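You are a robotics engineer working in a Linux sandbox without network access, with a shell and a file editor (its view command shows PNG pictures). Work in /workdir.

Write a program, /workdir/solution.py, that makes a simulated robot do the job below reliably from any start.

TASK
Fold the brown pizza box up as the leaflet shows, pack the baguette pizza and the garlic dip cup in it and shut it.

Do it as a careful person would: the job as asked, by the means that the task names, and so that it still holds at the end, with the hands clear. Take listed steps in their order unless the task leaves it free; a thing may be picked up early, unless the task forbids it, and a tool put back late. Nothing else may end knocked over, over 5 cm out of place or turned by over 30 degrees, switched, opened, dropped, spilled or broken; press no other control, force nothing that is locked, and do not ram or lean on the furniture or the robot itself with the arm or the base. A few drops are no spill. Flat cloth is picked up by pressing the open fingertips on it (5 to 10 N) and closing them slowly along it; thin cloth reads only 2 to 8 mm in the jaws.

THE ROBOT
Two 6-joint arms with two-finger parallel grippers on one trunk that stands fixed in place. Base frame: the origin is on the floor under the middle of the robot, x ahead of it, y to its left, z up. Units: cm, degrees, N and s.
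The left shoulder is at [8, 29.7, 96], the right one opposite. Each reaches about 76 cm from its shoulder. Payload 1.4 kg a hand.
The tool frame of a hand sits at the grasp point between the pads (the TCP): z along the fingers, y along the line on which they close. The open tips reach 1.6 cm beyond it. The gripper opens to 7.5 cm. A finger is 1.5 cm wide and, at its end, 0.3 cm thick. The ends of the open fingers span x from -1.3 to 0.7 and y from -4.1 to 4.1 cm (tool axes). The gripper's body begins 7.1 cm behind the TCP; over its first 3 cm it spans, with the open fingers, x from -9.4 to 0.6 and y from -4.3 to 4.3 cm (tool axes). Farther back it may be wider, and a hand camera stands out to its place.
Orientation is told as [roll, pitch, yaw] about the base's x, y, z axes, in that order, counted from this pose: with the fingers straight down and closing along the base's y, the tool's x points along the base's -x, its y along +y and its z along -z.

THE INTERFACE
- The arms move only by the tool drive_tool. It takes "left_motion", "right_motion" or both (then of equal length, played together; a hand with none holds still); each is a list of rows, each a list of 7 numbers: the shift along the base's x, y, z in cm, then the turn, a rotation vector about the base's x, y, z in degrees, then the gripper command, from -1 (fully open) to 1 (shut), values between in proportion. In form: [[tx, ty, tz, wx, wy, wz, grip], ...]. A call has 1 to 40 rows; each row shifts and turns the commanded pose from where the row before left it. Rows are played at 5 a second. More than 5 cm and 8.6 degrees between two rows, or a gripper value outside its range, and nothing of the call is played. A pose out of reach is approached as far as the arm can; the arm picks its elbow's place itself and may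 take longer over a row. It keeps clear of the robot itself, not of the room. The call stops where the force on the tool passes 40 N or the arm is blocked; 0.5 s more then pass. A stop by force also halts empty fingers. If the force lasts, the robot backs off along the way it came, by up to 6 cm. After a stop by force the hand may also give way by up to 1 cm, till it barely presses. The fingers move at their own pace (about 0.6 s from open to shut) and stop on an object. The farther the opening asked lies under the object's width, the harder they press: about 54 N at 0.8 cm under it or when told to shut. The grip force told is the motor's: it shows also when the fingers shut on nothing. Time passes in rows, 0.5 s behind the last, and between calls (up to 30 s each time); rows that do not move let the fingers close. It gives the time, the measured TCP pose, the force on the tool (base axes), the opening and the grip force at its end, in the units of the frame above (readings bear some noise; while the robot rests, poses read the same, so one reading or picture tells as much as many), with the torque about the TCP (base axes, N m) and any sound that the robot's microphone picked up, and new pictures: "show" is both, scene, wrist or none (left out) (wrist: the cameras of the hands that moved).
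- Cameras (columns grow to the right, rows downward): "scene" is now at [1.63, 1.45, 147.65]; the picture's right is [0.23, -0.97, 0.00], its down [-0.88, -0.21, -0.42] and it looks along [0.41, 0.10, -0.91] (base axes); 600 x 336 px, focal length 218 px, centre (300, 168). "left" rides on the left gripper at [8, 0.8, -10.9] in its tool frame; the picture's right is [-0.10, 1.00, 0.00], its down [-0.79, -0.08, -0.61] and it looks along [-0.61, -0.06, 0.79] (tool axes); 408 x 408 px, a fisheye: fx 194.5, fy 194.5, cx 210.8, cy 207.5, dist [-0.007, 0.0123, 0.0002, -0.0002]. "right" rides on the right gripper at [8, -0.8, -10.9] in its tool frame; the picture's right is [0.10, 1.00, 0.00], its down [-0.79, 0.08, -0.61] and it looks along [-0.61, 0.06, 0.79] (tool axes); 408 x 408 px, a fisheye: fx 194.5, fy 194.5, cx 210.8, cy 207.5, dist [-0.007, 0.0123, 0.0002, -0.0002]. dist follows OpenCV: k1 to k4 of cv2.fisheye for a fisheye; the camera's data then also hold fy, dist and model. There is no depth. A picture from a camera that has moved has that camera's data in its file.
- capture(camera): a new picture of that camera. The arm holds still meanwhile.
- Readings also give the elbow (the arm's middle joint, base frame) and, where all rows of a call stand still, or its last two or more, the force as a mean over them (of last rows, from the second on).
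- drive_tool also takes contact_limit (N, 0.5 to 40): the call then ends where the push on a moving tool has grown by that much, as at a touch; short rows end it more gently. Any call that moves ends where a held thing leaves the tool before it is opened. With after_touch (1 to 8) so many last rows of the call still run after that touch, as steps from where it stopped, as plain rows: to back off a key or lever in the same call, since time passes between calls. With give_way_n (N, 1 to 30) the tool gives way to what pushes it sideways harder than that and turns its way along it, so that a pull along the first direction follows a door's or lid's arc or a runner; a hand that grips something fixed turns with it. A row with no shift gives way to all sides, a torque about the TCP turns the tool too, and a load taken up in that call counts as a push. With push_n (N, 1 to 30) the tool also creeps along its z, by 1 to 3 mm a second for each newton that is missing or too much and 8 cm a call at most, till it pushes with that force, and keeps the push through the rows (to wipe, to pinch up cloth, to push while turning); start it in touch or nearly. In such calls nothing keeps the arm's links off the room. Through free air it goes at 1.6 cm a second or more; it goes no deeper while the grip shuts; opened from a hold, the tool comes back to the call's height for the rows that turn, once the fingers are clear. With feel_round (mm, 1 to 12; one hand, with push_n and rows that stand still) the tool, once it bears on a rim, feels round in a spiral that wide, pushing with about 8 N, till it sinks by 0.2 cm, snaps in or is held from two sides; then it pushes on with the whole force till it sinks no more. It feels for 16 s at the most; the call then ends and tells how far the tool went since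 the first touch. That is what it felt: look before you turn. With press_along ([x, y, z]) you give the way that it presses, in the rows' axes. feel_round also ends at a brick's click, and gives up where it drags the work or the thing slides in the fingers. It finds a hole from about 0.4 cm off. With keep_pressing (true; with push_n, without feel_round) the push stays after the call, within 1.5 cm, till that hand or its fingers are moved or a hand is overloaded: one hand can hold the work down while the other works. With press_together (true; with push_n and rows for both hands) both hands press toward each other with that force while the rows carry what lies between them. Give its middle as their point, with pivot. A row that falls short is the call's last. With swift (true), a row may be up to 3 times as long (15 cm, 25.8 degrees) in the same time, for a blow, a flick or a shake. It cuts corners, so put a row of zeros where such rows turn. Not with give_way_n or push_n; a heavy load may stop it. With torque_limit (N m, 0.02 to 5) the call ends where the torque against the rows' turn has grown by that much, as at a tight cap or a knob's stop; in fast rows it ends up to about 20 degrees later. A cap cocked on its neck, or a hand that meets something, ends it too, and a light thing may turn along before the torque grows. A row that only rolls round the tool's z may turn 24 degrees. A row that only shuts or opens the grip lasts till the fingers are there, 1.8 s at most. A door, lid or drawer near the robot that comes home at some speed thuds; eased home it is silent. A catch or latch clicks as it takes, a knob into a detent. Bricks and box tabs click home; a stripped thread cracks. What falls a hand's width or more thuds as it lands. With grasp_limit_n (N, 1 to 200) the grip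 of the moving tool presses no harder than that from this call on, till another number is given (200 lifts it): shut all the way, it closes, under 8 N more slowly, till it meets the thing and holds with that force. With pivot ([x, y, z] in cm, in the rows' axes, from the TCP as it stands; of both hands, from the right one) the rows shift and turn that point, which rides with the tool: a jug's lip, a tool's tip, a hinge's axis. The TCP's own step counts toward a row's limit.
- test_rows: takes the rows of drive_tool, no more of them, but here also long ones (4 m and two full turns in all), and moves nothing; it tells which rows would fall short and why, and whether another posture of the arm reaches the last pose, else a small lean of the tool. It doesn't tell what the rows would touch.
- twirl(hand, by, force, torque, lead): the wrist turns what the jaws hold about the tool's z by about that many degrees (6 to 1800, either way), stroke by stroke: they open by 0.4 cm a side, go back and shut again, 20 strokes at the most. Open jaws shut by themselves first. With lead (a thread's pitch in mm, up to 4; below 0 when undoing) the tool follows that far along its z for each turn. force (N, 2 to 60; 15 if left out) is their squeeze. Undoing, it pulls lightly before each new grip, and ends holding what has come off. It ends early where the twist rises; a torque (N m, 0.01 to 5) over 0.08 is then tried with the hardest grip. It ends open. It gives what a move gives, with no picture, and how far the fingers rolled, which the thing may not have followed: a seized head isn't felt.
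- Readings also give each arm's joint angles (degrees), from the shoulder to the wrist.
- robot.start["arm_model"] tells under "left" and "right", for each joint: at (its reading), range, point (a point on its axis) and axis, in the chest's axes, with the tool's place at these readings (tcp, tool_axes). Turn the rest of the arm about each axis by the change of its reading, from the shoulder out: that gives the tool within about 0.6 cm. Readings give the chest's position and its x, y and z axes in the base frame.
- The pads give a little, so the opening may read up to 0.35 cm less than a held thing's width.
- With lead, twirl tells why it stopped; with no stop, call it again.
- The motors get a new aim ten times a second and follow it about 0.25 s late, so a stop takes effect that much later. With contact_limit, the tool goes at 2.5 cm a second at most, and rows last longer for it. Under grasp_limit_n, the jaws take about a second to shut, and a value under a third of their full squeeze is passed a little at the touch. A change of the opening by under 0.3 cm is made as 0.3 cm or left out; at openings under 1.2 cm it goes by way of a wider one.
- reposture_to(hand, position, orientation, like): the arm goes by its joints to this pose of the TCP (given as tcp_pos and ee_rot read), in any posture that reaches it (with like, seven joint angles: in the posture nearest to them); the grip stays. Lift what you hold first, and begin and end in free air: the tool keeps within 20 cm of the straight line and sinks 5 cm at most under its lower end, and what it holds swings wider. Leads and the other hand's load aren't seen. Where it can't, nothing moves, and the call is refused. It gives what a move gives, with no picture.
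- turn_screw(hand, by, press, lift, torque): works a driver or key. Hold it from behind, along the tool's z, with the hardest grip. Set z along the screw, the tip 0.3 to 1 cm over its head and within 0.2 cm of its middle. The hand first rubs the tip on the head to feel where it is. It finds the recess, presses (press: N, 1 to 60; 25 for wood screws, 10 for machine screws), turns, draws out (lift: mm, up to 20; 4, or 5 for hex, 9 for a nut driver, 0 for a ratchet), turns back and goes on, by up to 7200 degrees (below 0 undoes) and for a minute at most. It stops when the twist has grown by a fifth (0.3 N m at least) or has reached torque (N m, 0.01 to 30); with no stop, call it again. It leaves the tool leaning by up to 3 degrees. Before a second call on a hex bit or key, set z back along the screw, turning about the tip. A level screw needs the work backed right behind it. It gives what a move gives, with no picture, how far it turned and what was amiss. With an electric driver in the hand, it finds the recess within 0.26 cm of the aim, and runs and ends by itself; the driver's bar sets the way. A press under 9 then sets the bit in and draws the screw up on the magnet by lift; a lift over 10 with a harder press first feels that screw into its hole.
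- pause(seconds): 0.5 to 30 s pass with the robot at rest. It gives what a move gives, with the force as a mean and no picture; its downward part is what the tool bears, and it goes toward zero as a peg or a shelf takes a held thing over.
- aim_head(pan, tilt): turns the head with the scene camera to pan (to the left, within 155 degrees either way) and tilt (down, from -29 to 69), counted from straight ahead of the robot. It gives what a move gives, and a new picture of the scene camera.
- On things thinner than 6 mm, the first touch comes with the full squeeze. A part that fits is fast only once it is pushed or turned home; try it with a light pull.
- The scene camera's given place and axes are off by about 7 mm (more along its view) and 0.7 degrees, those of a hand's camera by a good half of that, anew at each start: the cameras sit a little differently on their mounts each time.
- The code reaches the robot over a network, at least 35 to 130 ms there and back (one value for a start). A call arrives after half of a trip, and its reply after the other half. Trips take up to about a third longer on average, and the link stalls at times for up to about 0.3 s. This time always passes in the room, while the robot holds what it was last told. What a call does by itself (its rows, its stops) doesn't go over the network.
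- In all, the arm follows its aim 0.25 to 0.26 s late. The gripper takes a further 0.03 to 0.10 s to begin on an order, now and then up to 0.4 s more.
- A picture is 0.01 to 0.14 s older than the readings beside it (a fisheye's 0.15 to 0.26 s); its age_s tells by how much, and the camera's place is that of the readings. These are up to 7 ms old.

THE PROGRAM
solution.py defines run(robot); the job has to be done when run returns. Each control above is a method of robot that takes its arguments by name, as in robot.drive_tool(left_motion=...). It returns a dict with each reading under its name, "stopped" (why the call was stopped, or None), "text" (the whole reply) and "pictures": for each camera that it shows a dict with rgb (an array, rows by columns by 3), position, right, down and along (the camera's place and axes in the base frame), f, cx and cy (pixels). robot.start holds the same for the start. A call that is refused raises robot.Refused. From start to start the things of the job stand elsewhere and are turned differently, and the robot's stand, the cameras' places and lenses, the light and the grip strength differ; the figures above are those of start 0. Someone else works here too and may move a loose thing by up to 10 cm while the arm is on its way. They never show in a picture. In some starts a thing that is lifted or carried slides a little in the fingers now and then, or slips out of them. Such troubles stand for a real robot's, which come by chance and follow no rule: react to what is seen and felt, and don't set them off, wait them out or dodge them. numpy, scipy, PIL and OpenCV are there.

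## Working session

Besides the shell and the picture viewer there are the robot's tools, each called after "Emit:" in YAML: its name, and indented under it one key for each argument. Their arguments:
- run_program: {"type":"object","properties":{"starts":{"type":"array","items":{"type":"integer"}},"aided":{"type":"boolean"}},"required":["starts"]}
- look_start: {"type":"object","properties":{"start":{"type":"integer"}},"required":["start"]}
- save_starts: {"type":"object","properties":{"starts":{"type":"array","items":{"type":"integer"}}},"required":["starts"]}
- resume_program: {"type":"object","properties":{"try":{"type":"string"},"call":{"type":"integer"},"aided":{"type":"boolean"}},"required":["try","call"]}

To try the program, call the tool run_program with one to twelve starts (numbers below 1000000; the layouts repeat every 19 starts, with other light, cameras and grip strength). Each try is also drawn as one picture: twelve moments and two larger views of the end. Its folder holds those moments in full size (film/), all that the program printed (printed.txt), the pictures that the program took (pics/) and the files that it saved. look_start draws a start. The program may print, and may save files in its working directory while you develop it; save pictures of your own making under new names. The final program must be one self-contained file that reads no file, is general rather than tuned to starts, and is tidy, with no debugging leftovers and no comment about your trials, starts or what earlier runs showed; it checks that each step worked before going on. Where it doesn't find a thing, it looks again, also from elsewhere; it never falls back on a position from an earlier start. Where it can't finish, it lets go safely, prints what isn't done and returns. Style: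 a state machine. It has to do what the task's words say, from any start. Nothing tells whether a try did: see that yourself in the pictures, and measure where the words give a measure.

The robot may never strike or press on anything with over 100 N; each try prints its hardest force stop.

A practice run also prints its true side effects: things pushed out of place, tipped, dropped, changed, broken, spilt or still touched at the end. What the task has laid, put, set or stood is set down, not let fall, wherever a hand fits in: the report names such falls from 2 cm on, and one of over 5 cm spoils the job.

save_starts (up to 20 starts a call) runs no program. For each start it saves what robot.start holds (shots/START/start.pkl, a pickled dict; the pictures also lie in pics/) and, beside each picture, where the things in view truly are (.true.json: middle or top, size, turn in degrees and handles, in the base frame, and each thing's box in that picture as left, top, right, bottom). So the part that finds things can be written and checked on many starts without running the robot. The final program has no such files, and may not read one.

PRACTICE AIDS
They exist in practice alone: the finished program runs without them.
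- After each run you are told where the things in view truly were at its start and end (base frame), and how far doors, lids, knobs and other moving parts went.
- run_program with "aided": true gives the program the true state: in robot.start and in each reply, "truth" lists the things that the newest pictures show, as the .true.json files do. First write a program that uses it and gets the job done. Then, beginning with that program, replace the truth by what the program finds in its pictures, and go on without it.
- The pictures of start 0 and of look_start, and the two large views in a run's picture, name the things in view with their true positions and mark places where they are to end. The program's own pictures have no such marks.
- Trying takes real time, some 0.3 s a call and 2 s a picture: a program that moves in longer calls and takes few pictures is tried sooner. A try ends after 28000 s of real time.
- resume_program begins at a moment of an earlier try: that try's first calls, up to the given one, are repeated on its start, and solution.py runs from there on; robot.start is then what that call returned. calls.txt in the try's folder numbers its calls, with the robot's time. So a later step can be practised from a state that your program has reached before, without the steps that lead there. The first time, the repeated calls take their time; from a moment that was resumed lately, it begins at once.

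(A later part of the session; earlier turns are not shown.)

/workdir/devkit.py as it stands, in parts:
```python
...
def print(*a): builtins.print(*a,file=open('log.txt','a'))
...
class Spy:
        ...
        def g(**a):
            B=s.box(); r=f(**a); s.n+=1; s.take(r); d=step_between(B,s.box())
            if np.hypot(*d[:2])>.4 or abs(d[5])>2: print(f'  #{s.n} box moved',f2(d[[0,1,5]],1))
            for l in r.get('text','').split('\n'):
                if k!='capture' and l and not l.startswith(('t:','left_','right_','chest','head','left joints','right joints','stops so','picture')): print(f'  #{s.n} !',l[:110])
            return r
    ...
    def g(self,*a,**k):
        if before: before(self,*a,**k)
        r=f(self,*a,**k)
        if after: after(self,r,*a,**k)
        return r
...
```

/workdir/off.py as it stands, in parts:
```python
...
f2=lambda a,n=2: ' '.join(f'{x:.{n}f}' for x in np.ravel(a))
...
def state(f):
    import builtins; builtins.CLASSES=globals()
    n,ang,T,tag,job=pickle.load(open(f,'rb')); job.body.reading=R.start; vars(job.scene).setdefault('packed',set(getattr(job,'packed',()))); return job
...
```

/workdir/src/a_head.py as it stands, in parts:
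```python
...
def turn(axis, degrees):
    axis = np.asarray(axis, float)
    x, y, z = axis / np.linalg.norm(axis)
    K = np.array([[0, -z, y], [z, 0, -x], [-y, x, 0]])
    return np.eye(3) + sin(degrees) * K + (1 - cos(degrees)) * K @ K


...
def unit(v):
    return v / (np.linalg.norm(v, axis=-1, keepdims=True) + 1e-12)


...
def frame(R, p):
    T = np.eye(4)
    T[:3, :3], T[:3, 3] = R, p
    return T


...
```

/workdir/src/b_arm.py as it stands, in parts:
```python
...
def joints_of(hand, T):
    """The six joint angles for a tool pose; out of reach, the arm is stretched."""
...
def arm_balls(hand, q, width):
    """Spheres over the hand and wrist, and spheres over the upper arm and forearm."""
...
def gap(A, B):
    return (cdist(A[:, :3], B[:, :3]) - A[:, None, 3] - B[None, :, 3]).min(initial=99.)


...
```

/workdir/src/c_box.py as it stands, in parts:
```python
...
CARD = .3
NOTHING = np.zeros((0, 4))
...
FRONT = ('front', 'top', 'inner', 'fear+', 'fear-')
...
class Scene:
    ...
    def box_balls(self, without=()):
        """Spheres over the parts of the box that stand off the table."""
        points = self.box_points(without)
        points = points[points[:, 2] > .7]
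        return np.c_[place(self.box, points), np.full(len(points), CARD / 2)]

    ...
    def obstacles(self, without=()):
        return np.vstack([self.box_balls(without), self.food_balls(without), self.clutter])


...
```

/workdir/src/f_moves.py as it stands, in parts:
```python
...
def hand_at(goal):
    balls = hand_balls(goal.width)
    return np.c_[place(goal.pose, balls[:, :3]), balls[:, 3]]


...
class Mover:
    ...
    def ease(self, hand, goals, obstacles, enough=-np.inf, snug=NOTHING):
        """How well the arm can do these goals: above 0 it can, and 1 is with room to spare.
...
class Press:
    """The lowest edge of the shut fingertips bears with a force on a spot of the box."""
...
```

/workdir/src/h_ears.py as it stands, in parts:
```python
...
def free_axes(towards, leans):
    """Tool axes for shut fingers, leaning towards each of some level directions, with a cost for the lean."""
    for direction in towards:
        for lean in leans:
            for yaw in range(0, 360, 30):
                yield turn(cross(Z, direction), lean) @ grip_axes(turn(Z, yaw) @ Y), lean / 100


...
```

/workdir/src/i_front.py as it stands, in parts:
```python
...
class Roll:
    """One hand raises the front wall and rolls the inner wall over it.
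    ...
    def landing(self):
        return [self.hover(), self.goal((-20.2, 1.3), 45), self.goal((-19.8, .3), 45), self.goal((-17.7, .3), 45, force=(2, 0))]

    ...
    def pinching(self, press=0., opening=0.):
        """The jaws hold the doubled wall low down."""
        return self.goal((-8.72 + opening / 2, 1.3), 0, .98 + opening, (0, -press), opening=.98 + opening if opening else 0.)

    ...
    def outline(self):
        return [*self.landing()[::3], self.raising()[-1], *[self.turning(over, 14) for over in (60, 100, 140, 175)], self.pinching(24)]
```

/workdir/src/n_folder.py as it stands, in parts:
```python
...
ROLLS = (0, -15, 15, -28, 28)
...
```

```bash
cd /workdir; cat src/j_lid.py src/k_food.py src/l_layout.py; cat devkit.py r.py off.py mk.sh S M ed.py
```

```text
# ---------------------------------------------------------------- the lid

def lid_point(opened, along, off):
    """A point of the lid as (v, z), with the back wall and lid bent by `opened` in all; `off` counts inwards."""
    back = min(opened - np.clip(opened / 5, 0, 14), 90)
    hinge = np.array([9.55 + 4.32 * cos(back), CARD / 2 + 4.32 * sin(back)])
    return hinge + along * np.array([cos(opened), sin(opened)]) + off * np.array([-sin(opened), cos(opened)])


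class LidLift:
    """Takes the flat lid by its flap and bends it up far enough to get behind it."""

    def __init__(self, scene, top, roll, flip):
        self.box, self.flap, self.top, self.roll, self.flip = scene.box, scene.angles['flap'], top, roll, flip
        self.rest = .45 * (top - 25)

    def goal(self, opened, width, back_off=0.):
        R = grip_axes(self.box[:3, 1], 90 - self.flap - opened * .85, self.roll, self.flip)
        tip = place(self.box, [0, *lid_point(opened, 18.13 + cos(self.flap), sin(self.flap))])
        return Goal(frame(R, tip - (TIP + back_off) * R[:, 2]), width)

    def hover(self):
        return self.goal(0, 4., 4)

    def lifting(self):
        return [self.goal(opened, 0.) for opened in np.linspace(0, self.top, 10)[1:]]

    def lowering(self):
        return [self.goal(opened, 0.) for opened in np.linspace(self.top, self.rest, 7)[1:]]

    def leaving(self):
        return [self.goal(self.rest, 4.)] * 3 + [self.goal(self.rest, 4., 4)]

    def outline(self):
        return [self.hover(), *self.lifting()[::-3]]


class LidPush:
    """Shut fingers push the lid from behind, `u` off its middle; the hand's roll changes on the way."""
    ALONG, LOWEST = 13., 14.  # where it is pushed, and the least angle at which the fingers get behind it
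    ROLLS = [((first, last), abs(first) / 120 + abs(last) / 70) for first in (-15, -28, -42) for last in (0, -12, -24)]

    def __init__(self, scene, end, u, rolls, flip):
        self.box, self.end, self.u, self.rolls, self.flip = scene.box, end, u, rolls, flip
        self.first = max(scene.opened(), self.LOWEST)

    def goal(self, opened, push=0., aside=0., lift=0.):
        lean = np.interp(opened, [20, 60, 100, 160], [55, 52, 42, 26])
        v, z = lid_point(opened, np.interp(opened, [60, 160], [15.3, self.ALONG]), -np.interp(opened + lean, [70, 110], [2.6, .3]))
        R = grip_axes(self.box[:3, 1], lean, np.interp(opened, [45, 120], self.rolls), self.flip)
        return tip_goal(R, place(self.box, [self.u, v + aside, max(z, .6) + lift]), push * self.box[:3, :3] @ [0, -sin(opened), cos(opened)])

    def hover(self):
        return self.goal(self.first, aside=5, lift=2)

    def pushing(self):
        steps = int((self.end - self.first) / 6) + 3
        return [self.goal(self.first, aside=4)] + [self.goal(opened, 1.5) for opened in np.linspace(self.first, self.end, steps)]

    def leaving(self, rest):
        return [self.goal(opened) for opened in np.linspace(self.end - 6, rest, 6)] + [self.goal(rest, aside=5)]

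    def outline(self):
        return [self.goal(self.first, aside=4), *[self.goal(opened) for opened in np.linspace(self.end, 60, 4)]]


class LidShut(LidPush):
    """Pushes the lid until it is ajar. The rear fingertip then keeps it down, while the front one
    reaches over its edge, bends the flap in and leads it behind the front wall.
    """
    LOWEST, AJAR, ENTERED = 24., 160., 173.
    LED = -7.8  # the v at which the fingertip leads the flap down

    def __init__(self, scene, u, rolls, flip):
        super().__init__(scene, self.AJAR, u, rolls, flip)

    def straddle(self, opened, front, pull=0., press=1.5, lift=0.):
        """The rear fingertip on the lid and the front one at (v, z) = `front`."""
        rear = lid_point(opened, self.ALONG, -.3)
        span = front - rear
        R = grip_axes(self.box[:3, 1], atan(span[1], -span[0]), self.rolls[1], self.flip)
        middle, at = (place(self.box, [self.u, *point]) + lift * Z for point in (rear + span / 2, rear))
        return Goal(frame(R, middle - TIP * R[:, 2]), np.linalg.norm(span), pull * self.box[:3, 1] - press * Z, at)

    def reaching(self):
        along = [self.straddle(self.AJAR, lid_point(self.AJAR, self.ALONG + width, -.3 - .1 * width)) for width in np.arange(.8, 7.3, .8)]
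        return along + [self.straddle(self.AJAR, lid_point(self.AJAR, 20.15, depth)) for depth in (0, 1, 1.9)]

    def leading(self, opened):
        return np.array([self.LED, lid_point(opened, 18.13, 0)[1] - 2])

    def bending(self):
        first, last = lid_point(self.AJAR, 20.15, 1.9), self.leading(165)
        return [self.straddle(self.AJAR + 5 * t, first + t * (last - first), 2.5 * t) for t in np.linspace(0, 1, 7)[1:]]

    def entering(self):
        return [self.straddle(opened, self.leading(opened), 2.5) for opened in np.linspace(165, self.ENTERED, 5)[1:]]

    def pressing(self, press=10., lift=0.):
        return self.straddle(180, np.array([-9.9, 5.9]), 0, press, lift)

    def closing(self):
        return [self.straddle(174, np.array([-8.6, 5.3]), 1.5), self.straddle(175, np.array([-9.5, 5.8])), self.pressing(3), self.pressing()]

    def outline(self):
        return super().outline() + [self.reaching()[-1], self.entering()[-1], self.pressing()]


# ---------------------------------------------------------------- carrying the food

def grasps(name):
    """Tool poses on a food in its own frame, each with a cost. A far cup is taken flatly and short of its middle."""
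    height = 1.9 if name == 'baguette' else 2.2
    usual = [(roll, 0) for roll in (0, 15, -15, 30, -30, -38, -45)]
    for yaw in (0, 180) if name == 'baguette' else range(0, 360, 20):
        for roll, short in usual + [(-45, 1.), (-50, 1.)]:
            for lean in (0, 10, -10):
                R = turn(Z, yaw) @ turn(X, lean) @ FINGERS_DOWN @ turn(Y, roll)
                at = (height - abs(roll) / 90 + abs(lean) / 30) * Z - short * turn(Z, yaw) @ X
                yield frame(R, at), abs(roll) / 100 + abs(lean) / 25 + short / 2


class Carry:
    """Takes a food from one pose to another, as low as the things on the way allow."""

    def __init__(self, name, start, end, grasp):
        self.food, self.start, self.end, self.grasp = FOOD[name], start, end, grasp
        self.release = self.food.width + 1

    def at(self, pose, width=None, lift=0.):
        return Goal(lifted(pose @ self.grasp, lift), width)

    def hover(self):
        return self.at(self.start, OPEN, 5)

    def taking(self):
        return self.at(self.start, OPEN)

    def carrying(self, obstacles):
        """Goals up to a place over the end."""
        count = int(max(np.array(apart(self.start, self.end)) / [2, 8])) + 2
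        poses = [between(self.start, self.end, t) for t in np.linspace(0, 1, count)]
        poses = [lifted(pose, self.end[2, 3] - pose[2, 3]) for pose in poses]
        held = np.vstack([self.food.balls, hand_at(Goal(self.grasp, self.food.width))])
        lifts = [next((lift for lift in (1.8, 3.8, 4.8) if gap(np.c_[place(lifted(pose, lift), held[:, :3]), held[:, 3]], obstacles) > 1), 5.6)
                 for pose in poses]
        return [self.at(pose, lift=max(lifts[max(k - 1, 0):k + 2])) for k, pose in enumerate(poses)]

    def setting(self):
        return self.at(self.end, lift=.35)

    def leaving(self):
        return [self.at(self.end, self.release, .35)] * 4 + [self.at(self.end, self.release, 6)]

    def outline(self):
        return [self.taking(), self.at(self.end, self.release), self.hover(), self.leaving()[-1],
                self.at(between(self.start, self.end, .5), self.food.width, 5.5)]


# ---------------------------------------------------------------- sharing out the table

class Layout:
    """Finds places for the box, and for the loose food that is in the way there."""
    # Rectangles in the box's frame as (half width, from v, to v)
    BLANK = [(13.6, -15, 14.4), (9.3, -19.1, 35.6), (12.2, 14, 31.5)]
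    WORK = [(15.5, -9, 31), (14, -16.5, 0), (9.5, -20, 37), (6.5, -28, 0)]
    BOX, BOX_WORK = [(9.6, -10, 35.6), (12.2, 14, 31.5)], [(11, -12, 37), (14, 14, 31), (5, -19, 0)]

    def __init__(self, scene):
        self.scene, self.loose = scene, scene.loose()
        self.own, self.work = (self.BLANK, self.WORK) if scene.angles['front'] < 70 else (self.BOX, self.BOX_WORK)
        self.low = scene.clutter[scene.clutter[:, 2] < scene.table + 2]

    @cached_property
    def spots(self):
        return {name: self._spots(name) for name in self.loose}

    @staticmethod
    def outside(rectangles, box, points):
        """Seen from above, how far the points are outside the rectangles."""
        u, v = np.moveaxis((points[..., :2] - box[:2, 3]) @ box[:2, :2], -1, 0)
        offs = [(abs(u) - half, np.maximum(v0 - v, v - v1)) for half, v0, v1 in rectangles]
        return np.min([np.hypot(np.maximum(a, 0), np.maximum(b, 0)) + np.minimum(np.maximum(a, b), 0) for a, b in offs], 0)

    @staticmethod
    def spine(name, pose):
        """Points along a food's middle; it reaches half its width beyond them."""
        half = (FOOD[name].length - FOOD[name].width) / 2
        return place(pose, np.outer(np.linspace(-half, half, 5), X))[:, :2]

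    def _spots(self, name):
        """Poses on the free table, with their spines and their margins to the edges and the clutter."""
        scene, radius = self.scene, FOOD[name].width / 2
        grid = np.mgrid[28:67:1.5, scene.right_edge + radius + .8:14:1.2, 0:180:30 if name == 'baguette' else 180]
        poses = np.array([frame(turn(Z, yaw), [x, y, scene.table]) for x, y, yaw in grid.reshape(3, -1).T])
        spines = np.array([self.spine(name, pose) for pose in poses])
        from_clutter = cdist(spines.reshape(-1, 2), self.low[:, :2]).min(1, initial=99).reshape(-1, 5) - 4
        margins = np.minimum((spines - [scene.front_edge + .5, scene.right_edge]).min(2) + .5, from_clutter).min(1) - radius
        return poses[margins > 1], spines[margins > 1], margins[margins > 1]

    def _leeway(self, name, spines, station):
        """How far a food is from the work at the station and from the box's way there."""
        ways = [self.outside(self.own, between(self.scene.box, station, t), spines) for t in (.33, .67)]
        return np.min([self.outside(self.work, station, spines), *ways], 0).min(-1) - FOOD[name].width / 2

    def _places(self, name, station, others):
        """Poses for a food, the cheapest first, that keep off the spines of the others."""
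        poses, spines, margins = self.spots[name]
        margins = np.minimum(margins, self._leeway(name, spines, station) + .2)
        margins = np.minimum(margins, self.outside(self.own, self.scene.box, spines).min(1) - 2.9)
        for spine in others:
            margins = np.minimum(margins, np.linalg.norm(spines[:, :, None] - spine, axis=-1).min((1, 2)) - 6.8)
        costs = (np.linalg.norm(poses[:, :2, 3] - self.scene.food[name][:2, 3], axis=1) / 60
                 + np.maximum(poses[:, 0, 3] - 55, 0) / 25 + np.maximum(2.5 - margins, 0) / 5)
        return [(poses[k], costs[k]) for k in np.argsort(costs) if margins[k] > .7]

    def nearer(self, name):
        """Free places within easy reach for a food, each with its cost."""
        poses, spines, margins = self.spots[name]
        margins = np.minimum(margins, self.outside(self.own, self.scene.box, spines).min(1) - 5)
        for each in self.loose:
            spine = self.spine(each, self.scene.food[each])
            margins = np.minimum(margins, np.linalg.norm(spines[:, :, None] - spine, axis=-1).min((1, 2)) - 6.8 * (each != name))
        costs = abs(poses[:, 0, 3] - 42) / 15 + np.linalg.norm(poses[:, :2, 3] - self.scene.food[name][:2, 3], axis=1) / 60
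        return [(poses[k], costs[k]) for k in np.argsort(costs) if margins[k] > 1.2]

    def in_the_way(self, station, slack=0.):
        return [name for name in self.loose if self._leeway(name, self.spine(name, self.scene.food[name]), station) < -slack]

    def borne(self, station):
        """How far the spots at which the fingers pin the card lie within the table's edges."""
        pinned = place(station, [(-7.5, 0, 0), (-7, 23.5, 0), (0, self.own[1][1] - 1.5, 0)])
        return min(pinned[:, 0].min() - self.scene.front_edge, pinned[2, 1] - self.scene.right_edge)

    def clearing(self, station):
        """The cost of clearing a station, and the moves for it: each a food with the places that it may go to."""
        now = {name: self.spine(name, self.scene.food[name]) for name in self.loose}
        in_the_way = self.in_the_way(station)
        if not in_the_way:
            return 0, []
        plans = [(np.inf, [])]
        for order in [in_the_way[:1]] * (len(in_the_way) == 1) + [self.loose, self.loose[::-1]] * (len(self.loose) > 1):
            ends, moves = {name: now[name] for name in self.loose if name not in order}, {}
            for name in sorted(order):  # the long baguette has the first choice
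                earlier = [now[n] for n in order[order.index(name) + 1:]]
                moves[name] = self._places(name, station, [*ends.values(), *earlier])
                if not moves[name]:
                    break
                ends[name] = self.spine(name, moves[name][0][0])
            else:
                plans.append((sum(1 + moves[name][0][1] for name in order), [(name, moves[name]) for name in order]))
        return min(plans, key=lambda plan: plan[0])

    def stations(self, near, count=180):
        """Places for the box that the table bears and that can be cleared, the best first."""
        scene, found = self.scene, []
        for x, y, yaw in np.mgrid[34:50:1., 5:22:2., -6:20:4.].reshape(3, -1).T:
            pose = frame(turn(Z, yaw), [x, y, scene.table])
            if self.borne(pose) > 1:
                cramped = max(2 - self.outside(self.work, pose, self.low).min(initial=99), 0)
                found.append((np.linalg.norm(([x, y, yaw] - near) * [1, .5, .35]) + 3 * cramped, pose))
        found = sorted(found, key=lambda pair: pair[0])[:count]
        found = [(cost + self.clearing(pose)[0], pose) for cost, pose in found]
        return [pose for cost, pose in sorted(found, key=lambda pair: pair[0]) if cost < np.inf]

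# ---- dev only
import pickle, os, builtins, time
def print(*a): builtins.print(*a,file=open('log.txt','a'))
f2=lambda a,n=2: ' '.join(f'{x:.{n}f}' for x in np.ravel(a))
SHORT={'left side':'side-','right side':'side+','left front ear':'fear-','right front ear':'fear+','left back ear':'bear-','right back ear':'bear+','front wall':'front','wall top':'top','inner wall':'inner','back wall':'back','lid':'lid','left lid wing':'wing-','right lid wing':'wing+','lid flap':'flap'}
class Spy:
    """wraps the robot: counts calls, keeps truth, prints oddities"""
    def __init__(s,robot,n=0):
        s.r=robot; s.n=n; s.Refused=robot.Refused; s.start=robot.start; s.ang={}; s.T={}; s.t=0; s.take(robot.start)
    def take(s,r):
        t=r.get('truth') or []; s.t=r.get('t',s.t)
        if isinstance(t,dict): t=t['things']
        for a in t:
            n=a['name'].replace('brown pizza box ',''); s.T[n]=a
            if n in SHORT: s.ang[SHORT[n]]=a['now']
    def box(s):
        b=s.T.get('brown pizza box')
        return frame(turn(Z,b['yaw']),[*b['centre'][:2],74]) if b else np.eye(4)
    def __getattr__(s,k):
        f=getattr(s.r,k)
        def g(**a):
            B=s.box(); r=f(**a); s.n+=1; s.take(r); d=step_between(B,s.box())
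            if np.hypot(*d[:2])>.4 or abs(d[5])>2: print(f'  #{s.n} box moved',f2(d[[0,1,5]],1))
            for l in r.get('text','').split('\n'):
                if k!='capture' and l and not l.startswith(('t:','left_','right_','chest','head','left joints','right joints','stops so','picture')): print(f'  #{s.n} !',l[:110])
            return r
        return g
SPY=None
_observe=Sight.observe
def observe(self,shot,*a,**k):
    before=self.state.copy(),self.doubt.copy(),dict(self.postures); t=time.time()
    ok=_observe(self,shot,*a,**k); s=SPY
    if s is None: return ok
    v=shot.view
    if KEEP: pickle.dump(dict(pic=v.lens,camera=v.camera,rest=shot[1:],before=before,after=self.state.copy(),mounts=self.mounts,ang=dict(s.ang),T=dict(s.T),food=dict(self.scene.food)),open(f'shot_{s.n:04d}.pkl','wb'))
    d=step_between(s.box(),self.scene.box)
    off=' '.join(f'{n}={self.scene.angles[n]:.0f}/{s.ang[n]:.0f}~{self.spread(n):.0f}' for n in s.ang if abs(self.scene.angles[n]-s.ang[n])>3)
    if VERBOSE or not ok or off!=getattr(self,'off',''): print(f'  #{s.n} see {v.camera[0]} {"ok" if ok else "NO"} {self.last[0]} {self.last[1]:.2f}',f2(d[[0,1,2,5]],1) if s.T else '',off)
    self.off=off
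    return ok
Sight.observe=observe; KEEP=True; VERBOSE=True
def state(keys=None):
    s=SPY; old=vars(s).get('old',{}); s.old=dict(s.ang)
    keys=keys.split() if keys else [k for k,v in s.ang.items() if abs(v-old.get(k,0))>1.5]
    return f"#{s.n} "+' '.join(f'{k}={s.ang[k]:.0f}' for k in keys)
def wrap(cls,name,before=None,after=None):
    f=getattr(cls,name)
    def g(self,*a,**k):
        if before: before(self,*a,**k)
        r=f(self,*a,**k)
        if after: after(self,r,*a,**k)
        return r
    setattr(cls,name,g)
def xyy(T): return f2([T[0,3],T[1,3],atan(T[1,0],T[0,0])],1)
wrap(Worker,'slide',lambda s,st: print('SLIDE',xyy(s.scene.box),'->',xyy(st)),lambda s,r,st: print('  slid',xyy(s.scene.box)))
wrap(Worker,'plan_slide',None,lambda s,r,st: print('  slide from',xyy(s.scene.box),r and (r.hand,f2(r.move.grip[:2,3],0),f2(r.move.grip[:3,1],1),f2(r.move.grip[:3,2],1))))
def foodtruth(n):
    t=SPY.T.get({'cup':'garlic dip cup','baguette':'baguette pizza'}[n]); return f2([*t['centre'],t['yaw'],t['tilt']],1) if t else ''
wrap(Worker,'pick',lambda s,h,n,c: print('CARRY',h,n,xyy(c.start),'->',xyy(c.end),'true',foodtruth(n)))
wrap(Worker,'see_food',None,lambda s,r,h,n,**k: print(f'  #{SPY.n} food',n,k or '',r is not None and xyy(r),'true',foodtruth(n)))
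wrap(Worker,'check_held',lambda s,h,n: print(f'  #{SPY.n} held',h,s.body.width(h),s.body.squeeze(h),f2(s.body.pose(h)[:3,2],1),'true',foodtruth(n)))
wrap(Stroke,'anchor',None,lambda s,r,p,w: print(f'STROKE #{SPY.n} t{SPY.t:.0f} from {s.bend:.0f} end {s.end:.0f}',f2(s.choices,1),f'inset {s.inset:.2f} z {s.tip[2]-s.crease[2]:.2f} skew {s.skew:.1f}'))
wrap(Stroke,'feel',None,lambda s,r,p,w: print(f'  felt {s.inset:.2f}'))
wrap(Stroke,'gain',lambda s: vars(s).get('told') or (print('  ->',state()),setattr(s,'told',1)))
def save(tag,job):
    body=job.body; r,rd=body.robot,body.reading; body.robot=body.reading=None
    class P(pickle.Pickler):
        def reducer_override(self,o):
            if isinstance(o,type) and o.__name__ in globals() and globals()[o.__name__] is o: return eval,('__import__("builtins").CLASSES["%s"]'%o.__name__,)
            return NotImplemented
    P(open(f'state_{SPY.n}.pkl','wb')).dump((SPY.n,SPY.ang,SPY.T,tag,job)); body.robot,body.reading=r,rd
    print(f'=== {tag} at #{SPY.n} t={SPY.t:.0f}',state())
def begin(robot,run=None):
    global SPY,JOB
    SPY=Spy(robot); builtins.CLASSES=globals()
    if robot.start['t']==0: JOB=Job(SPY); return JOB,'survey'
    def miss(r):
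        j=pickle.load(open(f'/workdir/runs/{r[0]}/state_{r[1]}.pkl','rb'))[4]
        return sum(np.linalg.norm(j.body.aim[h][:3,3]-robot.start[h+'_tcp_pos']) for h in HANDS)+abs(float([l.split()[1] for l in open(f'/workdir/runs/{r[0]}/calls.txt') if l.split()[0]==str(r[1])][0])-robot.start['t'])/5
    if isinstance(run,list): run=min(run,key=miss)
    SPY.n,SPY.ang,SPY.T,tag,JOB=pickle.load(open(f'/workdir/runs/{run[0]}/state_{run[1]}.pkl','rb')); SPY.take(SPY.start)
    vars(JOB).setdefault("misses",Counter()); JOB.body.robot,JOB.body.reading=SPY,SPY.start; vars(JOB.scene).setdefault('packed',set(getattr(JOB,'packed',())))
    return JOB,tag
class Until(Exception): pass
def go(robot,until,run=None):
    job,st=begin(robot,run)
    def after(s,r):
        save(r,s)
        if r==until!='done': raise Until
    for n in STEPS+('recover',): wrap(Job,n,None,after)
    try: job.work(st); print('END',f't={SPY.t:.0f}',state(' '.join(SPY.ang)))
    except Until: pass
    except Exception as e: oops(e); return None
    return job
def away(): SPY.aim_head(pan=150,tilt=-25)
def oops(e):
    import traceback
    print('CRASH',repr(e),' < '.join(f'{f.name}: {f.line[:70]}' for f in traceback.extract_tb(e.__traceback__)[::-1][:3]))
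wrap(Folder,'sweep_ear',None,lambda s,r,e,*a: print('EAR',e,state()))
VERBOSE=False
def run(robot):
    go(robot,'done')
import glob,sys,time,json,pickle
exec(''.join(open(f).read() for f in sorted(glob.glob('src/*.py'))))
f2=lambda a,n=2: ' '.join(f'{x:.{n}f}' for x in np.ravel(a))
class R:
    start=pickle.load(open('shots/0/start.pkl','rb'))
def load(f,when='after'):
    d=pickle.load(open(f,'rb')); b=Body(R); sc=Scene(); S=Sight(b,sc); S.mounts=d['mounts']
    S.state,S.doubt,S.postures=d['before']; sc.food=d['food']
    if when=='after': S.state=d['after']
    S._publish(); return S,Shot(View(d['camera'],d['pic']),*d['rest']),d
def grid(ims,cols,name='view/a.png'):
    H=max(i.shape[0] for i in ims);W=max(i.shape[1] for i in ims)
    ims=[np.pad(np.uint8(i),((0,H-i.shape[0]+2),(0,W-i.shape[1]+2),(0,0))) for i in ims]
    while len(ims)%cols: ims.append(ims[0]*0)
    cv2.imwrite(name,np.vstack([np.hstack(ims[i:i+cols]) for i in range(0,len(ims),cols)])[...,::-1])
def overlay(S,sh,d,state=None,scale=2.2,half=110,at=None):
    state=S.state if state is None else state
    panel,_,outer,px,nm=S._edges(sh,state); im=d['pic']['rgb']; im=np.clip(im*(215/np.percentile(im,90)),0,255).astype(np.uint8)
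    c=np.int32(sh.view.project(S.camera(sh,state),place(S._box(state),at))) if at is not None else np.array([210,125])
    c=np.clip(c,half,np.array(im.shape[1::-1])-half); o=c-half
    im=cv2.resize(im[o[1]:o[1]+2*half,o[0]:o[0]+2*half],None,fx=scale,fy=scale,interpolation=cv2.INTER_CUBIC)
    for p,k in zip(px,outer): cv2.circle(im,tuple(np.int32((p-o+.5)*scale)),1,(0,0,255) if k else (255,0,0),-1)
    return np.ascontiguousarray(im[::-1,::-1]) if sh.view.camera!='scene' else im
def with_truth(S,d):
    x=S.state.copy()
    for n,a in d['ang'].items(): x[4+HINGES.index(n)]=a
    return x
def state(f):
    import builtins; builtins.CLASSES=globals()
    n,ang,T,tag,job=pickle.load(open(f,'rb')); job.body.reading=R.start; vars(job.scene).setdefault('packed',set(getattr(job,'packed',()))); return job
def why(job,hand,goals,obstacles):
    arm=job.body.arms[hand]; out=[]
    for g in goals:
        free=arm.command(g.pose); loaded=free if g.force is None else arm.command(g.pose,g.force,g.at); q=joints_of(hand,g.pose)
        hp,ap=arm_balls(hand,q,g.width); B=np.vstack([hp,ap]); bulky=B[B[:,3]>1]
        out.append(f'[L{min(leeway(free),leeway(loaded)):.0f} b{abs(loaded-free).max():.0f} o{gap(B,obstacles):.1f} t{(bulky[:,2]-bulky[:,3]).min()-job.scene.table:.1f}]')
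    return ' '.join(out)
def failed(k):
    job=Job(R); v,x=pickle.load(open(f'/tmp/fail{k}.pkl','rb')); job.sight.state=x; job.sight._publish(); vars(job.scene).update(v); return job
#!/bin/sh
cat src/*.py devkit.py "$@" > solution.py && python3 -c "import solution"
#!/usr/bin/env python3
import sys,glob,re,os
run=sys.argv[1] if len(sys.argv)>1 else sorted(os.listdir('runs'))[-1][:3]
for d in sorted(glob.glob(f'runs/{run}_*'),key=lambda s:int(s.split('start')[1])):
    L=open(d+'/log.txt').read().split('\n'); out=[]; sliding=False; n=0; e=0
    for l in L:
        if l.startswith('SLIDE'): sliding=True
        if l.startswith('  slid '): sliding=False
        n+=l.startswith('STROKE'); e+=l.startswith('EAR')
        if l.startswith('==='):
            sliding=False
            if n: out.append(f'{n}s'); n=0
        elif re.match(r'[a-z_]+: ',l) or l.startswith(('CRASH','Not done')): out.append('\n    '+l[:230])
        elif l.startswith('END'): out.append('\n    '+re.sub(r' (side|fear|bear|front|top|inner)\S*','',l))
        elif 'box moved' in l and not sliding:
            v=[abs(float(x)) for x in l.split()[3:]]
            if max(v[:2])>1.5 or v[2]>5: out.append('['+l.strip()+']')
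        elif ' ! ' in l and 'heard: click' not in l and 'held thing' not in l: out.append('['+l.strip()[:60]+']')
    print(d[5:],' '.join(out))
#!/bin/sh
export OMP_NUM_THREADS=1 OPENBLAS_NUM_THREADS=1
python3 mock.py $1 0 2 4 6 8 10 12 14 16 18 > /tmp/m0 2>&1 & python3 mock.py $1 1 3 5 7 9 11 13 15 17 > /tmp/m1 2>&1; wait; cat /tmp/m0 /tmp/m1 | cut -c1-260
import glob as _g
def _f(f): return _g.glob('src/'+f+'*')[0]
def sub(f,a,b,n=1):
    s=open(_f(f)).read(); assert s.count(a)>=1,(f,a); open(_f(f),'w').write(s.replace(a,b) if n==0 else s.replace(a,b,n))
def cut(f,a,b,new):
    s=open(_f(f)).read(); i=s.index(a); j=s.index(b,i) if b else len(s); open(_f(f),'w').write(s[:i]+new+s[j:])
```

```bash
cd /workdir; ls runs | tail -15; for k in 30 24 21; do echo "--- $k"; awk '/=== roll_front/{f=1} f' runs/072_start$k/log.txt | head -24 | cut -c1-200; done; ls runs/072_start30 | head -20
```

```text
069_start12
070_start12
071_start12
072_start12
072_start19
072_start21
072_start22
072_start24
072_start25
072_start26
072_start27
072_start29
072_start30
072_start32
072_start4
--- 30
=== roll_front at #293 t=756 #293 
STROKE #299 t773 from -0 end 60 -1.9 0.0 -1.0 1.0 inset 2.32 z 0.06 skew 0.4
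  felt 2.80
  -> #302 top=4 inner=9
  #304 see r ok 241 1.00 0.9 0.1 -0.4 -0.4 top=-0/4~0
STROKE #309 t794 from 9 end 60 -1.9 0.0 -1.0 1.0 inset 2.34 z 0.02 skew 0.1
  felt 2.41
  -> #312 inner=20
  #314 see r ok 237 0.99 0.9 0.1 -0.4 -0.5 top=-0/5~0
=== lock_front at #334 t=855 #334 front=52 top=32 inner=75
  #338 see r ok 145 0.84 0.8 -1.4 -0.4 -0.4 fear-=90/86~1 front=89/52~1 top=80/32~1 inner=99/75~1 fear+=90/84~1
  #349 see l ok 121 0.95 0.7 -1.7 -0.3 -0.3 fear-=90/86~1 front=88/48~1 top=80/32~1 inner=99/75~1 fear+=90/84~1
  #351 box moved -0.3 1.4 -2.0
lock_front: the left hand has slipped off the box
  #352 box moved 0.2 0.8 -1.0
  #355 see s ok 219 0.67 0.5 -4.0 -0.3 0.2 fear-=90/86~1 front=88/16~1 top=80/32~1 inner=99/77~1 fear+=90/84~1
=== lock_front at #355 t=907 #355 front=16 inner=77
  #360 box moved 0.0 1.4 0.0
lock_front: the right hand has slipped off the box
  #364 see s ok 221 0.67 0.4 -4.1 -0.3 -0.4 fear-=90/86~2 front=87/16~1 top=80/32~2 inner=99/77~2 fear+=90/84~2
=== lock_front at #364 t=930 #364 
  #369 box moved -0.6 -0.5 -2.0
lock_front: the left hand has slipped off the box
  #373 see s ok 224 0.68 0.4 -4.0 -0.3 0.1 fear-=90/86~2 front=86/15~1 top=80/32~2 inner=99/79~2 side+=86/83~1 fear+=90/84~2
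--- 24
=== roll_front at #253 t=623 #253 
STROKE #258 t633 from -0 end 60 -1.9 0.0 -1.0 1.0 inset 2.41 z -0.31 skew -0.2
  felt 2.74
  -> #261 top=6 inner=5
  #263 see l ok 288 0.99 -0.4 0.2 -0.0 -0.3 top=-0/6~0 inner=9/5~2
  #266 see l ok 137 0.95 -0.6 0.2 0.0 -0.1 top=-0/6~0 inner=10/5~2
STROKE #268 t653 from 9 end 60 -1.9 0.0 -1.0 1.0 inset 2.26 z -0.32 skew -0.2
  felt 2.66
  -> #271 top=8 inner=13
  #273 see l ok 220 1.00 -0.2 0.1 0.0 -0.2 top=-0/8~0 inner=18/13~2
  #280 see r ok 180 1.01 -0.4 0.3 0.1 -0.1 top=-0/8~0 inner=17/13~1
=== lock_front at #291 t=712 #291 front=52 top=33 inner=70 fear+=84
  #295 see l ok 116 0.87 -0.8 -1.4 0.1 0.0 fear-=90/84~1 front=88/52~1 top=80/33~1 inner=99/70~1 fear+=90/84~1
  #300 box moved 0.5 4.9 2.0
lock_front: the left hand has slipped off the box
  #304 see s ok 223 0.68 -0.5 -3.0 0.1 0.9 fear-=90/80~1 front=86/41~1 top=80/33~1 inner=99/70~1 fear+=90/81~1
=== lock_front at #304 t=747 #304 fear-=80 front=41 fear+=81
  #307 see l ok 112 0.92 -0.5 -2.9 0.0 0.8 fear-=90/80~1 front=87/41~1 top=80/33~1 inner=99/70~1 fear+=90/81~1
  #309 box moved -0.6 0.7 -1.0
lock_front: the left hand has slipped off the box
  #310 box moved 0.2 1.4 0.0
  #313 see s ok 213 0.66 -0.7 -4.3 0.0 0.3 fear-=90/84~1 front=85/16~1 top=80/33~1 inner=99/70~1 fear+=90/81~1
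=== lock_front at #313 t=770 #313 fear-=84 front=16
  #316 see l ok 112 0.93 -0.6 -3.2 0.0 0.2 fear-=90/84~1 front=85/16~1 top=80/33~2 inner=99/70~2 fear+=90/81~2
--- 21
=== roll_front at #280 t=684 #280 
STROKE #285 t694 from -0 end 60 -1.9 0.0 -1.0 1.0 inset 2.18 z -0.16 skew -0.3
  felt 2.44
  -> #288 top=4 inner=4
  #290 see l ok 74 0.96 0.4 0.1 -0.3 0.2 top=-0/4~0 inner=10/4~2
SLIDE 37.1 16.8 6.1 -> 37.0 17.0 6.0
  #295 see l ok 189 1.10 0.3 -0.1 -0.3 0.1 top=-0/4~0 inner=9/4~1
  #295 food baguette  33.4 -9.6 121.5 true 32.8 -9.6 75.3 -58.0 0.0
CARRY right baguette 33.4 -9.6 121.5 -> 28.0 -8.8 120.0 true 32.8 -9.6 75.3 -58.0 0.0
  #298 food baguette  33.3 -9.5 121.5 true 32.8 -9.6 75.3 -58.0 0.0
  #301 ! stopped in row 6 (right hand): the held thing left the tool; the commanded pose is now the measured one
  #301 held right 4.28 6.0 0.0 -0.0 -1.0 true 32.8 -9.6 75.3 -58.0 0.0
  #302 held right 4.28 5.8 -0.0 -0.0 -1.0 true 27.3 -9.0 76.6 -60.0 1.0
  #303 food baguette {'held': True} 27.8 -9.0 120.0 true 27.3 -9.0 76.6 -60.0 1.0
  #306 food baguette  28.1 -9.0 120.0 true 27.5 -8.9 75.3 -60.0 0.0
  slid 37.1 16.7 6.2
STROKE #310 t756 from 9 end 60 0.0 15.0 -1.0 1.0 inset 2.29 z 0.01 skew -0.1
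  felt 2.52
  -> #313 top=6 inner=10
  #315 see r ok 253 1.02 0.3 -0.2 -0.2 0.2 top=-0/6~0
  #319 see l ok 110 0.84 0.2 -0.1 -0.2 0.3 bear-=92/95~3 top=-0/6~0 inner=13/10~1
STROKE #321 t787 from 13 end 60 -1.9 0.0 -1.0 1.0 inset 2.63 z -0.18 skew 0.0
  felt 2.20
  -> #324 inner=13
calls.txt
film
film.png
log.txt
pics
printed.txt
shot_0004.pkl
shot_0006.pkl
shot_0008.pkl
shot_0010.pkl
shot_0012.pkl
shot_0015.pkl
shot_0017.pkl
shot_0019.pkl
shot_0021.pkl
shot_0023.pkl
shot_0025.pkl
shot_0027.pkl
shot_0035.pkl
shot_0037.pkl
```

```bash
cd /workdir; cat > t.py <<'E'
exec(open('off.py').read())
job=state('runs/072_start30/state_293.pkl'); sc=job.scene; mv=job.mover
sc.angles.update(front=90,top=70,inner=110); sc.clutter=NOTHING; sc.food={}
def balls(h,g): return np.vstack(arm_balls(h,joints_of(h,g.pose),g.width))
for xyz in ((37,5,-3),(40,15,2),(44,13,10),(37,17,6)):
    sc.box=frame(turn(Z,xyz[2]),[*xyz[:2],74]); B=sc.box; print('BOX',xyz)
    ob=sc.obstacles(FRONT)
    rolls=[(u,r,f,Roll(B,u,r,f)) for u in (0,-3,3,-5,5) for r in ROLLS for f in (1,-1)]
    rolls=[(u,r,f,R_,e) for u,r,f,R_ in rolls for e in [mv.ease('right',R_.outline()[:-1]+[R_.pinching()],ob)] if e>.1]
    print(' rolls',[(u,r,f,round(e,1)) for u,r,f,_,e in rolls])
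    stops=[]
    for u in (-5,-2.5,0,2.5,5):
      for R_,c in free_axes([B[:3,1],unit(B[:3,1]+.4*B[:3,0]),unit(B[:3,1]-.4*B[:3,0])],(35,45,55)):
        p=Press(B,R_,(u,-8.3,CARD),-12*Z-8*B[:3,1]); g=p.landing()[-1]
        if gap(hand_at(g),sc.box_balls())>-.3:
          e=mv.ease('left',[g],ob)
          if e>.1: stops.append((u,R_,g,e,balls('left',g)))
    presses=[]
    for u in (-7,-5,5,7):
      for R_,c in free_axes([B[:3,1],unit(B[:3,1]+B[:3,0]),unit(B[:3,1]-B[:3,0])],(10,20,30)):
        p=Press(B,R_,(u,-8.9,4.9),-32*Z); g=p.landing()[-1]
        e=mv.ease('left',[g],ob)
        if e>.1: presses.append((u,R_,g,e,balls('left',g)))
    for u,r,f,R_,e in rolls:
        rb=balls('right',R_.pinching())
        s=max(stops,key=lambda s:gap(s[4],rb)); p=max(presses,key=lambda s:gap(s[4],rb))
        print('  ',u,r,f,'stop: n',sum(gap(s[4],rb)>1 for s in stops),f'{gap(s[4],rb):.1f}',s[0],f2(s[1][:,2]@B[:3,:3],1),f2(s[1][:,0]@B[:3,:3],1),'| press n',sum(gap(s[4],rb)>1 for s in presses),f'{gap(p[4],rb):.1f}',p[0],f2(p[1][:,2]@B[:3,:3],1),f2(p[1][:,0]@B[:3,:3],1))
E
python3 t.py 2>&1 | cut -c1-230 | head -70
```

```text
BOX (37, 5, -3)
 rolls [(0, 0, 1, 1.0), (0, -15, 1, 1.0), (0, 15, 1, np.float64(0.3)), (-3, 0, 1, 1.0), (-3, 15, 1, 1.0), (3, 0, 1, 1.0), (3, -15, 1, 1.0), (3, 15, 1, np.float64(0.1)), (3, -28, 1, np.float64(0.7)), (-5, 0, 1, 1.0), (-5, 15, 1, 1.
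   0 0 1 stop: n 6 2.1 -2.5 0.3 -0.8 -0.6 -0.9 -0.5 0.2 | press n 0 0.7 -7 0.0 -0.5 -0.9 -0.5 -0.8 0.4
   0 -15 1 stop: n 4 1.8 -2.5 0.3 -0.8 -0.6 -0.9 -0.5 0.2 | press n 0 -0.4 7 0.0 -0.5 -0.9 -1.0 -0.0 0.0
   0 15 1 stop: n 12 2.9 -5 0.0 -0.7 -0.7 -0.8 -0.4 0.4 | press n 2 1.2 -5 0.0 -0.5 -0.9 -0.5 -0.8 0.4
   -3 0 1 stop: n 2 1.4 0 0.3 -0.8 -0.6 -0.9 -0.5 0.2 | press n 0 -1.3 -7 0.0 -0.5 -0.9 -0.5 -0.8 0.4
   -3 15 1 stop: n 4 1.4 -5 0.0 -0.7 -0.7 -0.8 -0.4 0.4 | press n 0 0.4 -7 0.0 -0.5 -0.9 -0.5 -0.8 0.4
   3 0 1 stop: n 13 4.5 -2.5 0.3 -0.8 -0.6 -0.9 -0.5 0.2 | press n 1 1.2 -5 0.0 -0.5 -0.9 -0.5 -0.8 0.4
   3 -15 1 stop: n 7 3.2 -2.5 0.3 -0.8 -0.6 -0.9 -0.5 0.2 | press n 0 -0.9 -7 0.0 -0.5 -0.9 -0.5 -0.8 0.4
   3 15 1 stop: n 32 4.8 -2.5 0.3 -0.7 -0.7 -0.5 -0.7 0.5 | press n 2 1.6 -7 0.0 -0.5 -0.9 -0.5 -0.8 0.4
   3 -28 1 stop: n 4 2.0 -2.5 0.3 -0.8 -0.6 -0.9 -0.5 0.2 | press n 0 -0.7 7 0.0 -0.5 -0.9 -1.0 -0.0 0.0
   -5 0 1 stop: n 2 1.2 -2.5 0.3 -0.8 -0.6 -0.9 -0.5 0.2 | press n 0 0.0 7 -0.2 -0.2 -0.9 -0.4 -0.9 0.3
   -5 15 1 stop: n 2 1.4 0 0.3 -0.8 -0.6 -0.9 -0.5 0.2 | press n 0 -0.7 -7 0.0 -0.5 -0.9 -0.5 -0.8 0.4
   5 0 1 stop: n 24 5.5 -2.5 0.3 -0.8 -0.6 -0.9 -0.5 0.2 | press n 0 0.5 -5 0.0 -0.5 -0.9 -0.5 -0.8 0.4
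   5 -15 1 stop: n 10 4.3 -2.5 0.3 -0.8 -0.6 -0.9 -0.5 0.2 | press n 0 0.2 -7 0.0 -0.5 -0.9 -0.5 -0.8 0.4
   5 -28 1 stop: n 7 3.0 -2.5 0.3 -0.8 -0.6 -0.9 -0.5 0.2 | press n 0 -1.9 7 -0.0 -0.2 -1.0 -0.9 0.4 -0.1
BOX (40, 15, 2)
 rolls [(0, -15, 1, 1.0), (0, -28, 1, 1.0), (-3, 0, 1, 1.0), (-3, -15, 1, 1.0), (3, -15, 1, 1.0), (3, -28, 1, 1.0), (-5, 0, 1, 1.0), (-5, -15, 1, np.float64(0.9)), (5, -15, 1, 1.0), (5, -28, 1, 1.0)]
   0 -15 1 stop: n 3 1.7 -2.5 0.3 -0.8 -0.6 -0.9 -0.4 0.1 | press n 0 -0.4 7 -0.2 -0.2 -0.9 -0.5 -0.8 0.3
   0 -28 1 stop: n 4 1.1 2.5 0.3 -0.7 -0.7 -0.9 -0.4 0.1 | press n 1 1.3 7 -0.2 -0.2 -0.9 -0.5 -0.8 0.3
   -3 0 1 stop: n 2 1.6 0 0.3 -0.8 -0.6 -0.9 -0.4 0.1 | press n 0 -1.4 7 -0.2 -0.2 -0.9 0.0 1.0 -0.3
   -3 -15 1 stop: n 2 1.8 0 0.3 -0.8 -0.6 -0.9 -0.4 0.1 | press n 5 1.9 7 -0.2 -0.2 -0.9 -0.5 -0.8 0.3
   3 -15 1 stop: n 8 3.0 -2.5 0.3 -0.8 -0.6 -0.9 -0.4 0.1 | press n 0 -2.1 7 -0.2 -0.2 -0.9 0.0 1.0 -0.3
   3 -28 1 stop: n 5 2.0 -2.5 0.3 -0.8 -0.6 -0.9 -0.4 0.1 | press n 0 -0.8 7 -0.0 -0.5 -0.9 -1.0 0.0 -0.0
   -5 0 1 stop: n 3 1.5 0 0.3 -0.8 -0.6 -0.9 -0.4 0.1 | press n 0 0.3 7 -0.2 -0.2 -0.9 -0.5 -0.8 0.3
   -5 -15 1 stop: n 5 2.2 0 0.3 -0.8 -0.6 -0.9 -0.4 0.1 | press n 21 3.7 7 -0.2 -0.2 -0.9 -0.5 -0.8 0.3
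   5 -15 1 stop: n 14 3.9 -2.5 0.3 -0.8 -0.6 -0.9 -0.4 0.1 | press n 0 -1.6 -7 0.0 -0.3 -0.9 -0.5 -0.8 0.3
   5 -28 1 stop: n 6 2.8 -2.5 0.3 -0.8 -0.6 -0.9 -0.4 0.1 | press n 0 -1.8 7 -0.2 -0.2 -0.9 -0.0 -1.0 0.3
BOX (44, 13, 10)
 rolls [(0, -15, 1, 1.0), (0, -28, 1, 1.0), (-3, -15, 1, 1.0), (-3, -28, 1, 1.0), (3, -28, 1, 1.0), (-5, 0, 1, 1.0), (-5, -15, 1, 1.0), (-5, -28, 1, np.float64(0.8)), (5, -28, 1, 1.0)]
   0 -15 1 stop: n 4 1.7 -2.5 0.3 -0.8 -0.6 -0.9 -0.4 -0.0 | press n 0 -0.6 7 -0.2 -0.2 -0.9 -0.1 -0.9 0.3
   0 -28 1 stop: n 5 2.1 5 0.3 -0.8 -0.6 -0.9 -0.0 -0.4 | press n 1 1.6 7 -0.0 -0.5 -0.9 -1.0 0.2 -0.1
   -3 -15 1 stop: n 4 2.0 2.5 0.3 -0.8 -0.6 -0.9 -0.4 -0.0 | press n 2 1.5 7 -0.2 -0.2 -0.9 -0.1 -0.9 0.3
   -3 -28 1 stop: n 11 3.2 5 0.3 -0.8 -0.6 -0.9 -0.0 -0.4 | press n 16 3.7 7 -0.2 -0.2 -0.9 -0.1 -0.9 0.3
   3 -28 1 stop: n 3 1.7 -2.5 0.3 -0.8 -0.6 -0.9 -0.4 -0.0 | press n 0 -1.0 7 -0.0 -0.5 -0.9 -1.0 0.2 -0.1
   -5 0 1 stop: n 3 1.2 -2.5 0.3 -0.8 -0.6 -0.9 -0.4 -0.0 | press n 0 -1.2 7 -0.2 -0.2 -0.9 -0.1 -0.9 0.3
   -5 -15 1 stop: n 7 2.4 2.5 0.3 -0.8 -0.6 -0.9 -0.4 -0.0 | press n 8 3.3 7 -0.2 -0.2 -0.9 -0.1 -0.9 0.3
   -5 -28 1 stop: n 24 4.0 5 0.3 -0.8 -0.6 -0.9 -0.0 -0.4 | press n 33 5.1 7 -0.2 -0.2 -0.9 -0.1 -0.9 0.3
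   5 -28 1 stop: n 5 2.5 -2.5 0.3 -0.8 -0.6 -0.9 -0.4 -0.0 | press n 0 -1.7 7 -0.0 -0.5 -0.9 -1.0 0.2 -0.1
BOX (37, 17, 6)
 rolls [(0, -15, 1, 1.0), (0, -28, 1, np.float64(0.6)), (-3, 0, 1, 1.0), (-3, -15, 1, np.float64(1.0)), (3, -15, 1, 1.0), (3, -28, 1, 1.0), (-5, 0, 1, 1.0), (5, -15, 1, 1.0), (5, -28, 1, 1.0)]
   0 -15 1 stop: n 4 1.7 -2.5 0.3 -0.8 -0.6 -0.9 -0.4 0.0 | press n 0 0.3 7 -0.4 -0.4 -0.9 -0.4 0.9 -0.2
   0 -28 1 stop: n 2 2.0 2.5 0.3 -0.8 -0.6 -0.9 -0.4 0.0 | press n 5 2.6 7 -0.4 -0.4 -0.9 -0.4 0.9 -0.2
   -3 0 1 stop: n 2 1.4 0 0.3 -0.8 -0.6 -0.9 -0.4 0.0 | press n 0 -0.3 7 -0.4 -0.4 -0.9 -0.4 0.9 -0.2
   -3 -15 1 stop: n 3 2.1 2.5 0.3 -0.8 -0.6 -0.9 -0.4 0.0 | press n 10 3.2 7 -0.4 -0.4 -0.9 -0.4 0.9 -0.2
   3 -15 1 stop: n 5 2.8 -2.5 0.3 -0.8 -0.6 -0.9 -0.4 0.0 | press n 0 -1.1 -5 -0.0 -0.5 -0.9 -0.1 -0.9 0.5
   3 -28 1 stop: n 1 1.9 -2.5 0.3 -0.8 -0.6 -0.9 -0.4 0.0 | press n 0 0.4 7 -0.4 -0.4 -0.9 -0.8 0.6 0.1
   -5 0 1 stop: n 3 1.3 2.5 0.3 -0.8 -0.6 -0.9 -0.4 0.0 | press n 1 1.0 7 -0.4 -0.4 -0.9 -0.4 0.9 -0.2
   5 -15 1 stop: n 11 3.5 -2.5 0.3 -0.8 -0.6 -0.9 -0.4 0.0 | press n 0 0.5 -5 -0.0 -0.5 -0.9 -0.1 -0.9 0.5
   5 -28 1 stop: n 4 2.6 -2.5 0.3 -0.8 -0.6 -0.9 -0.4 0.0 | press n 0 -1.6 7 -0.4 -0.4 -0.9 -0.8 0.6 0.1
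```

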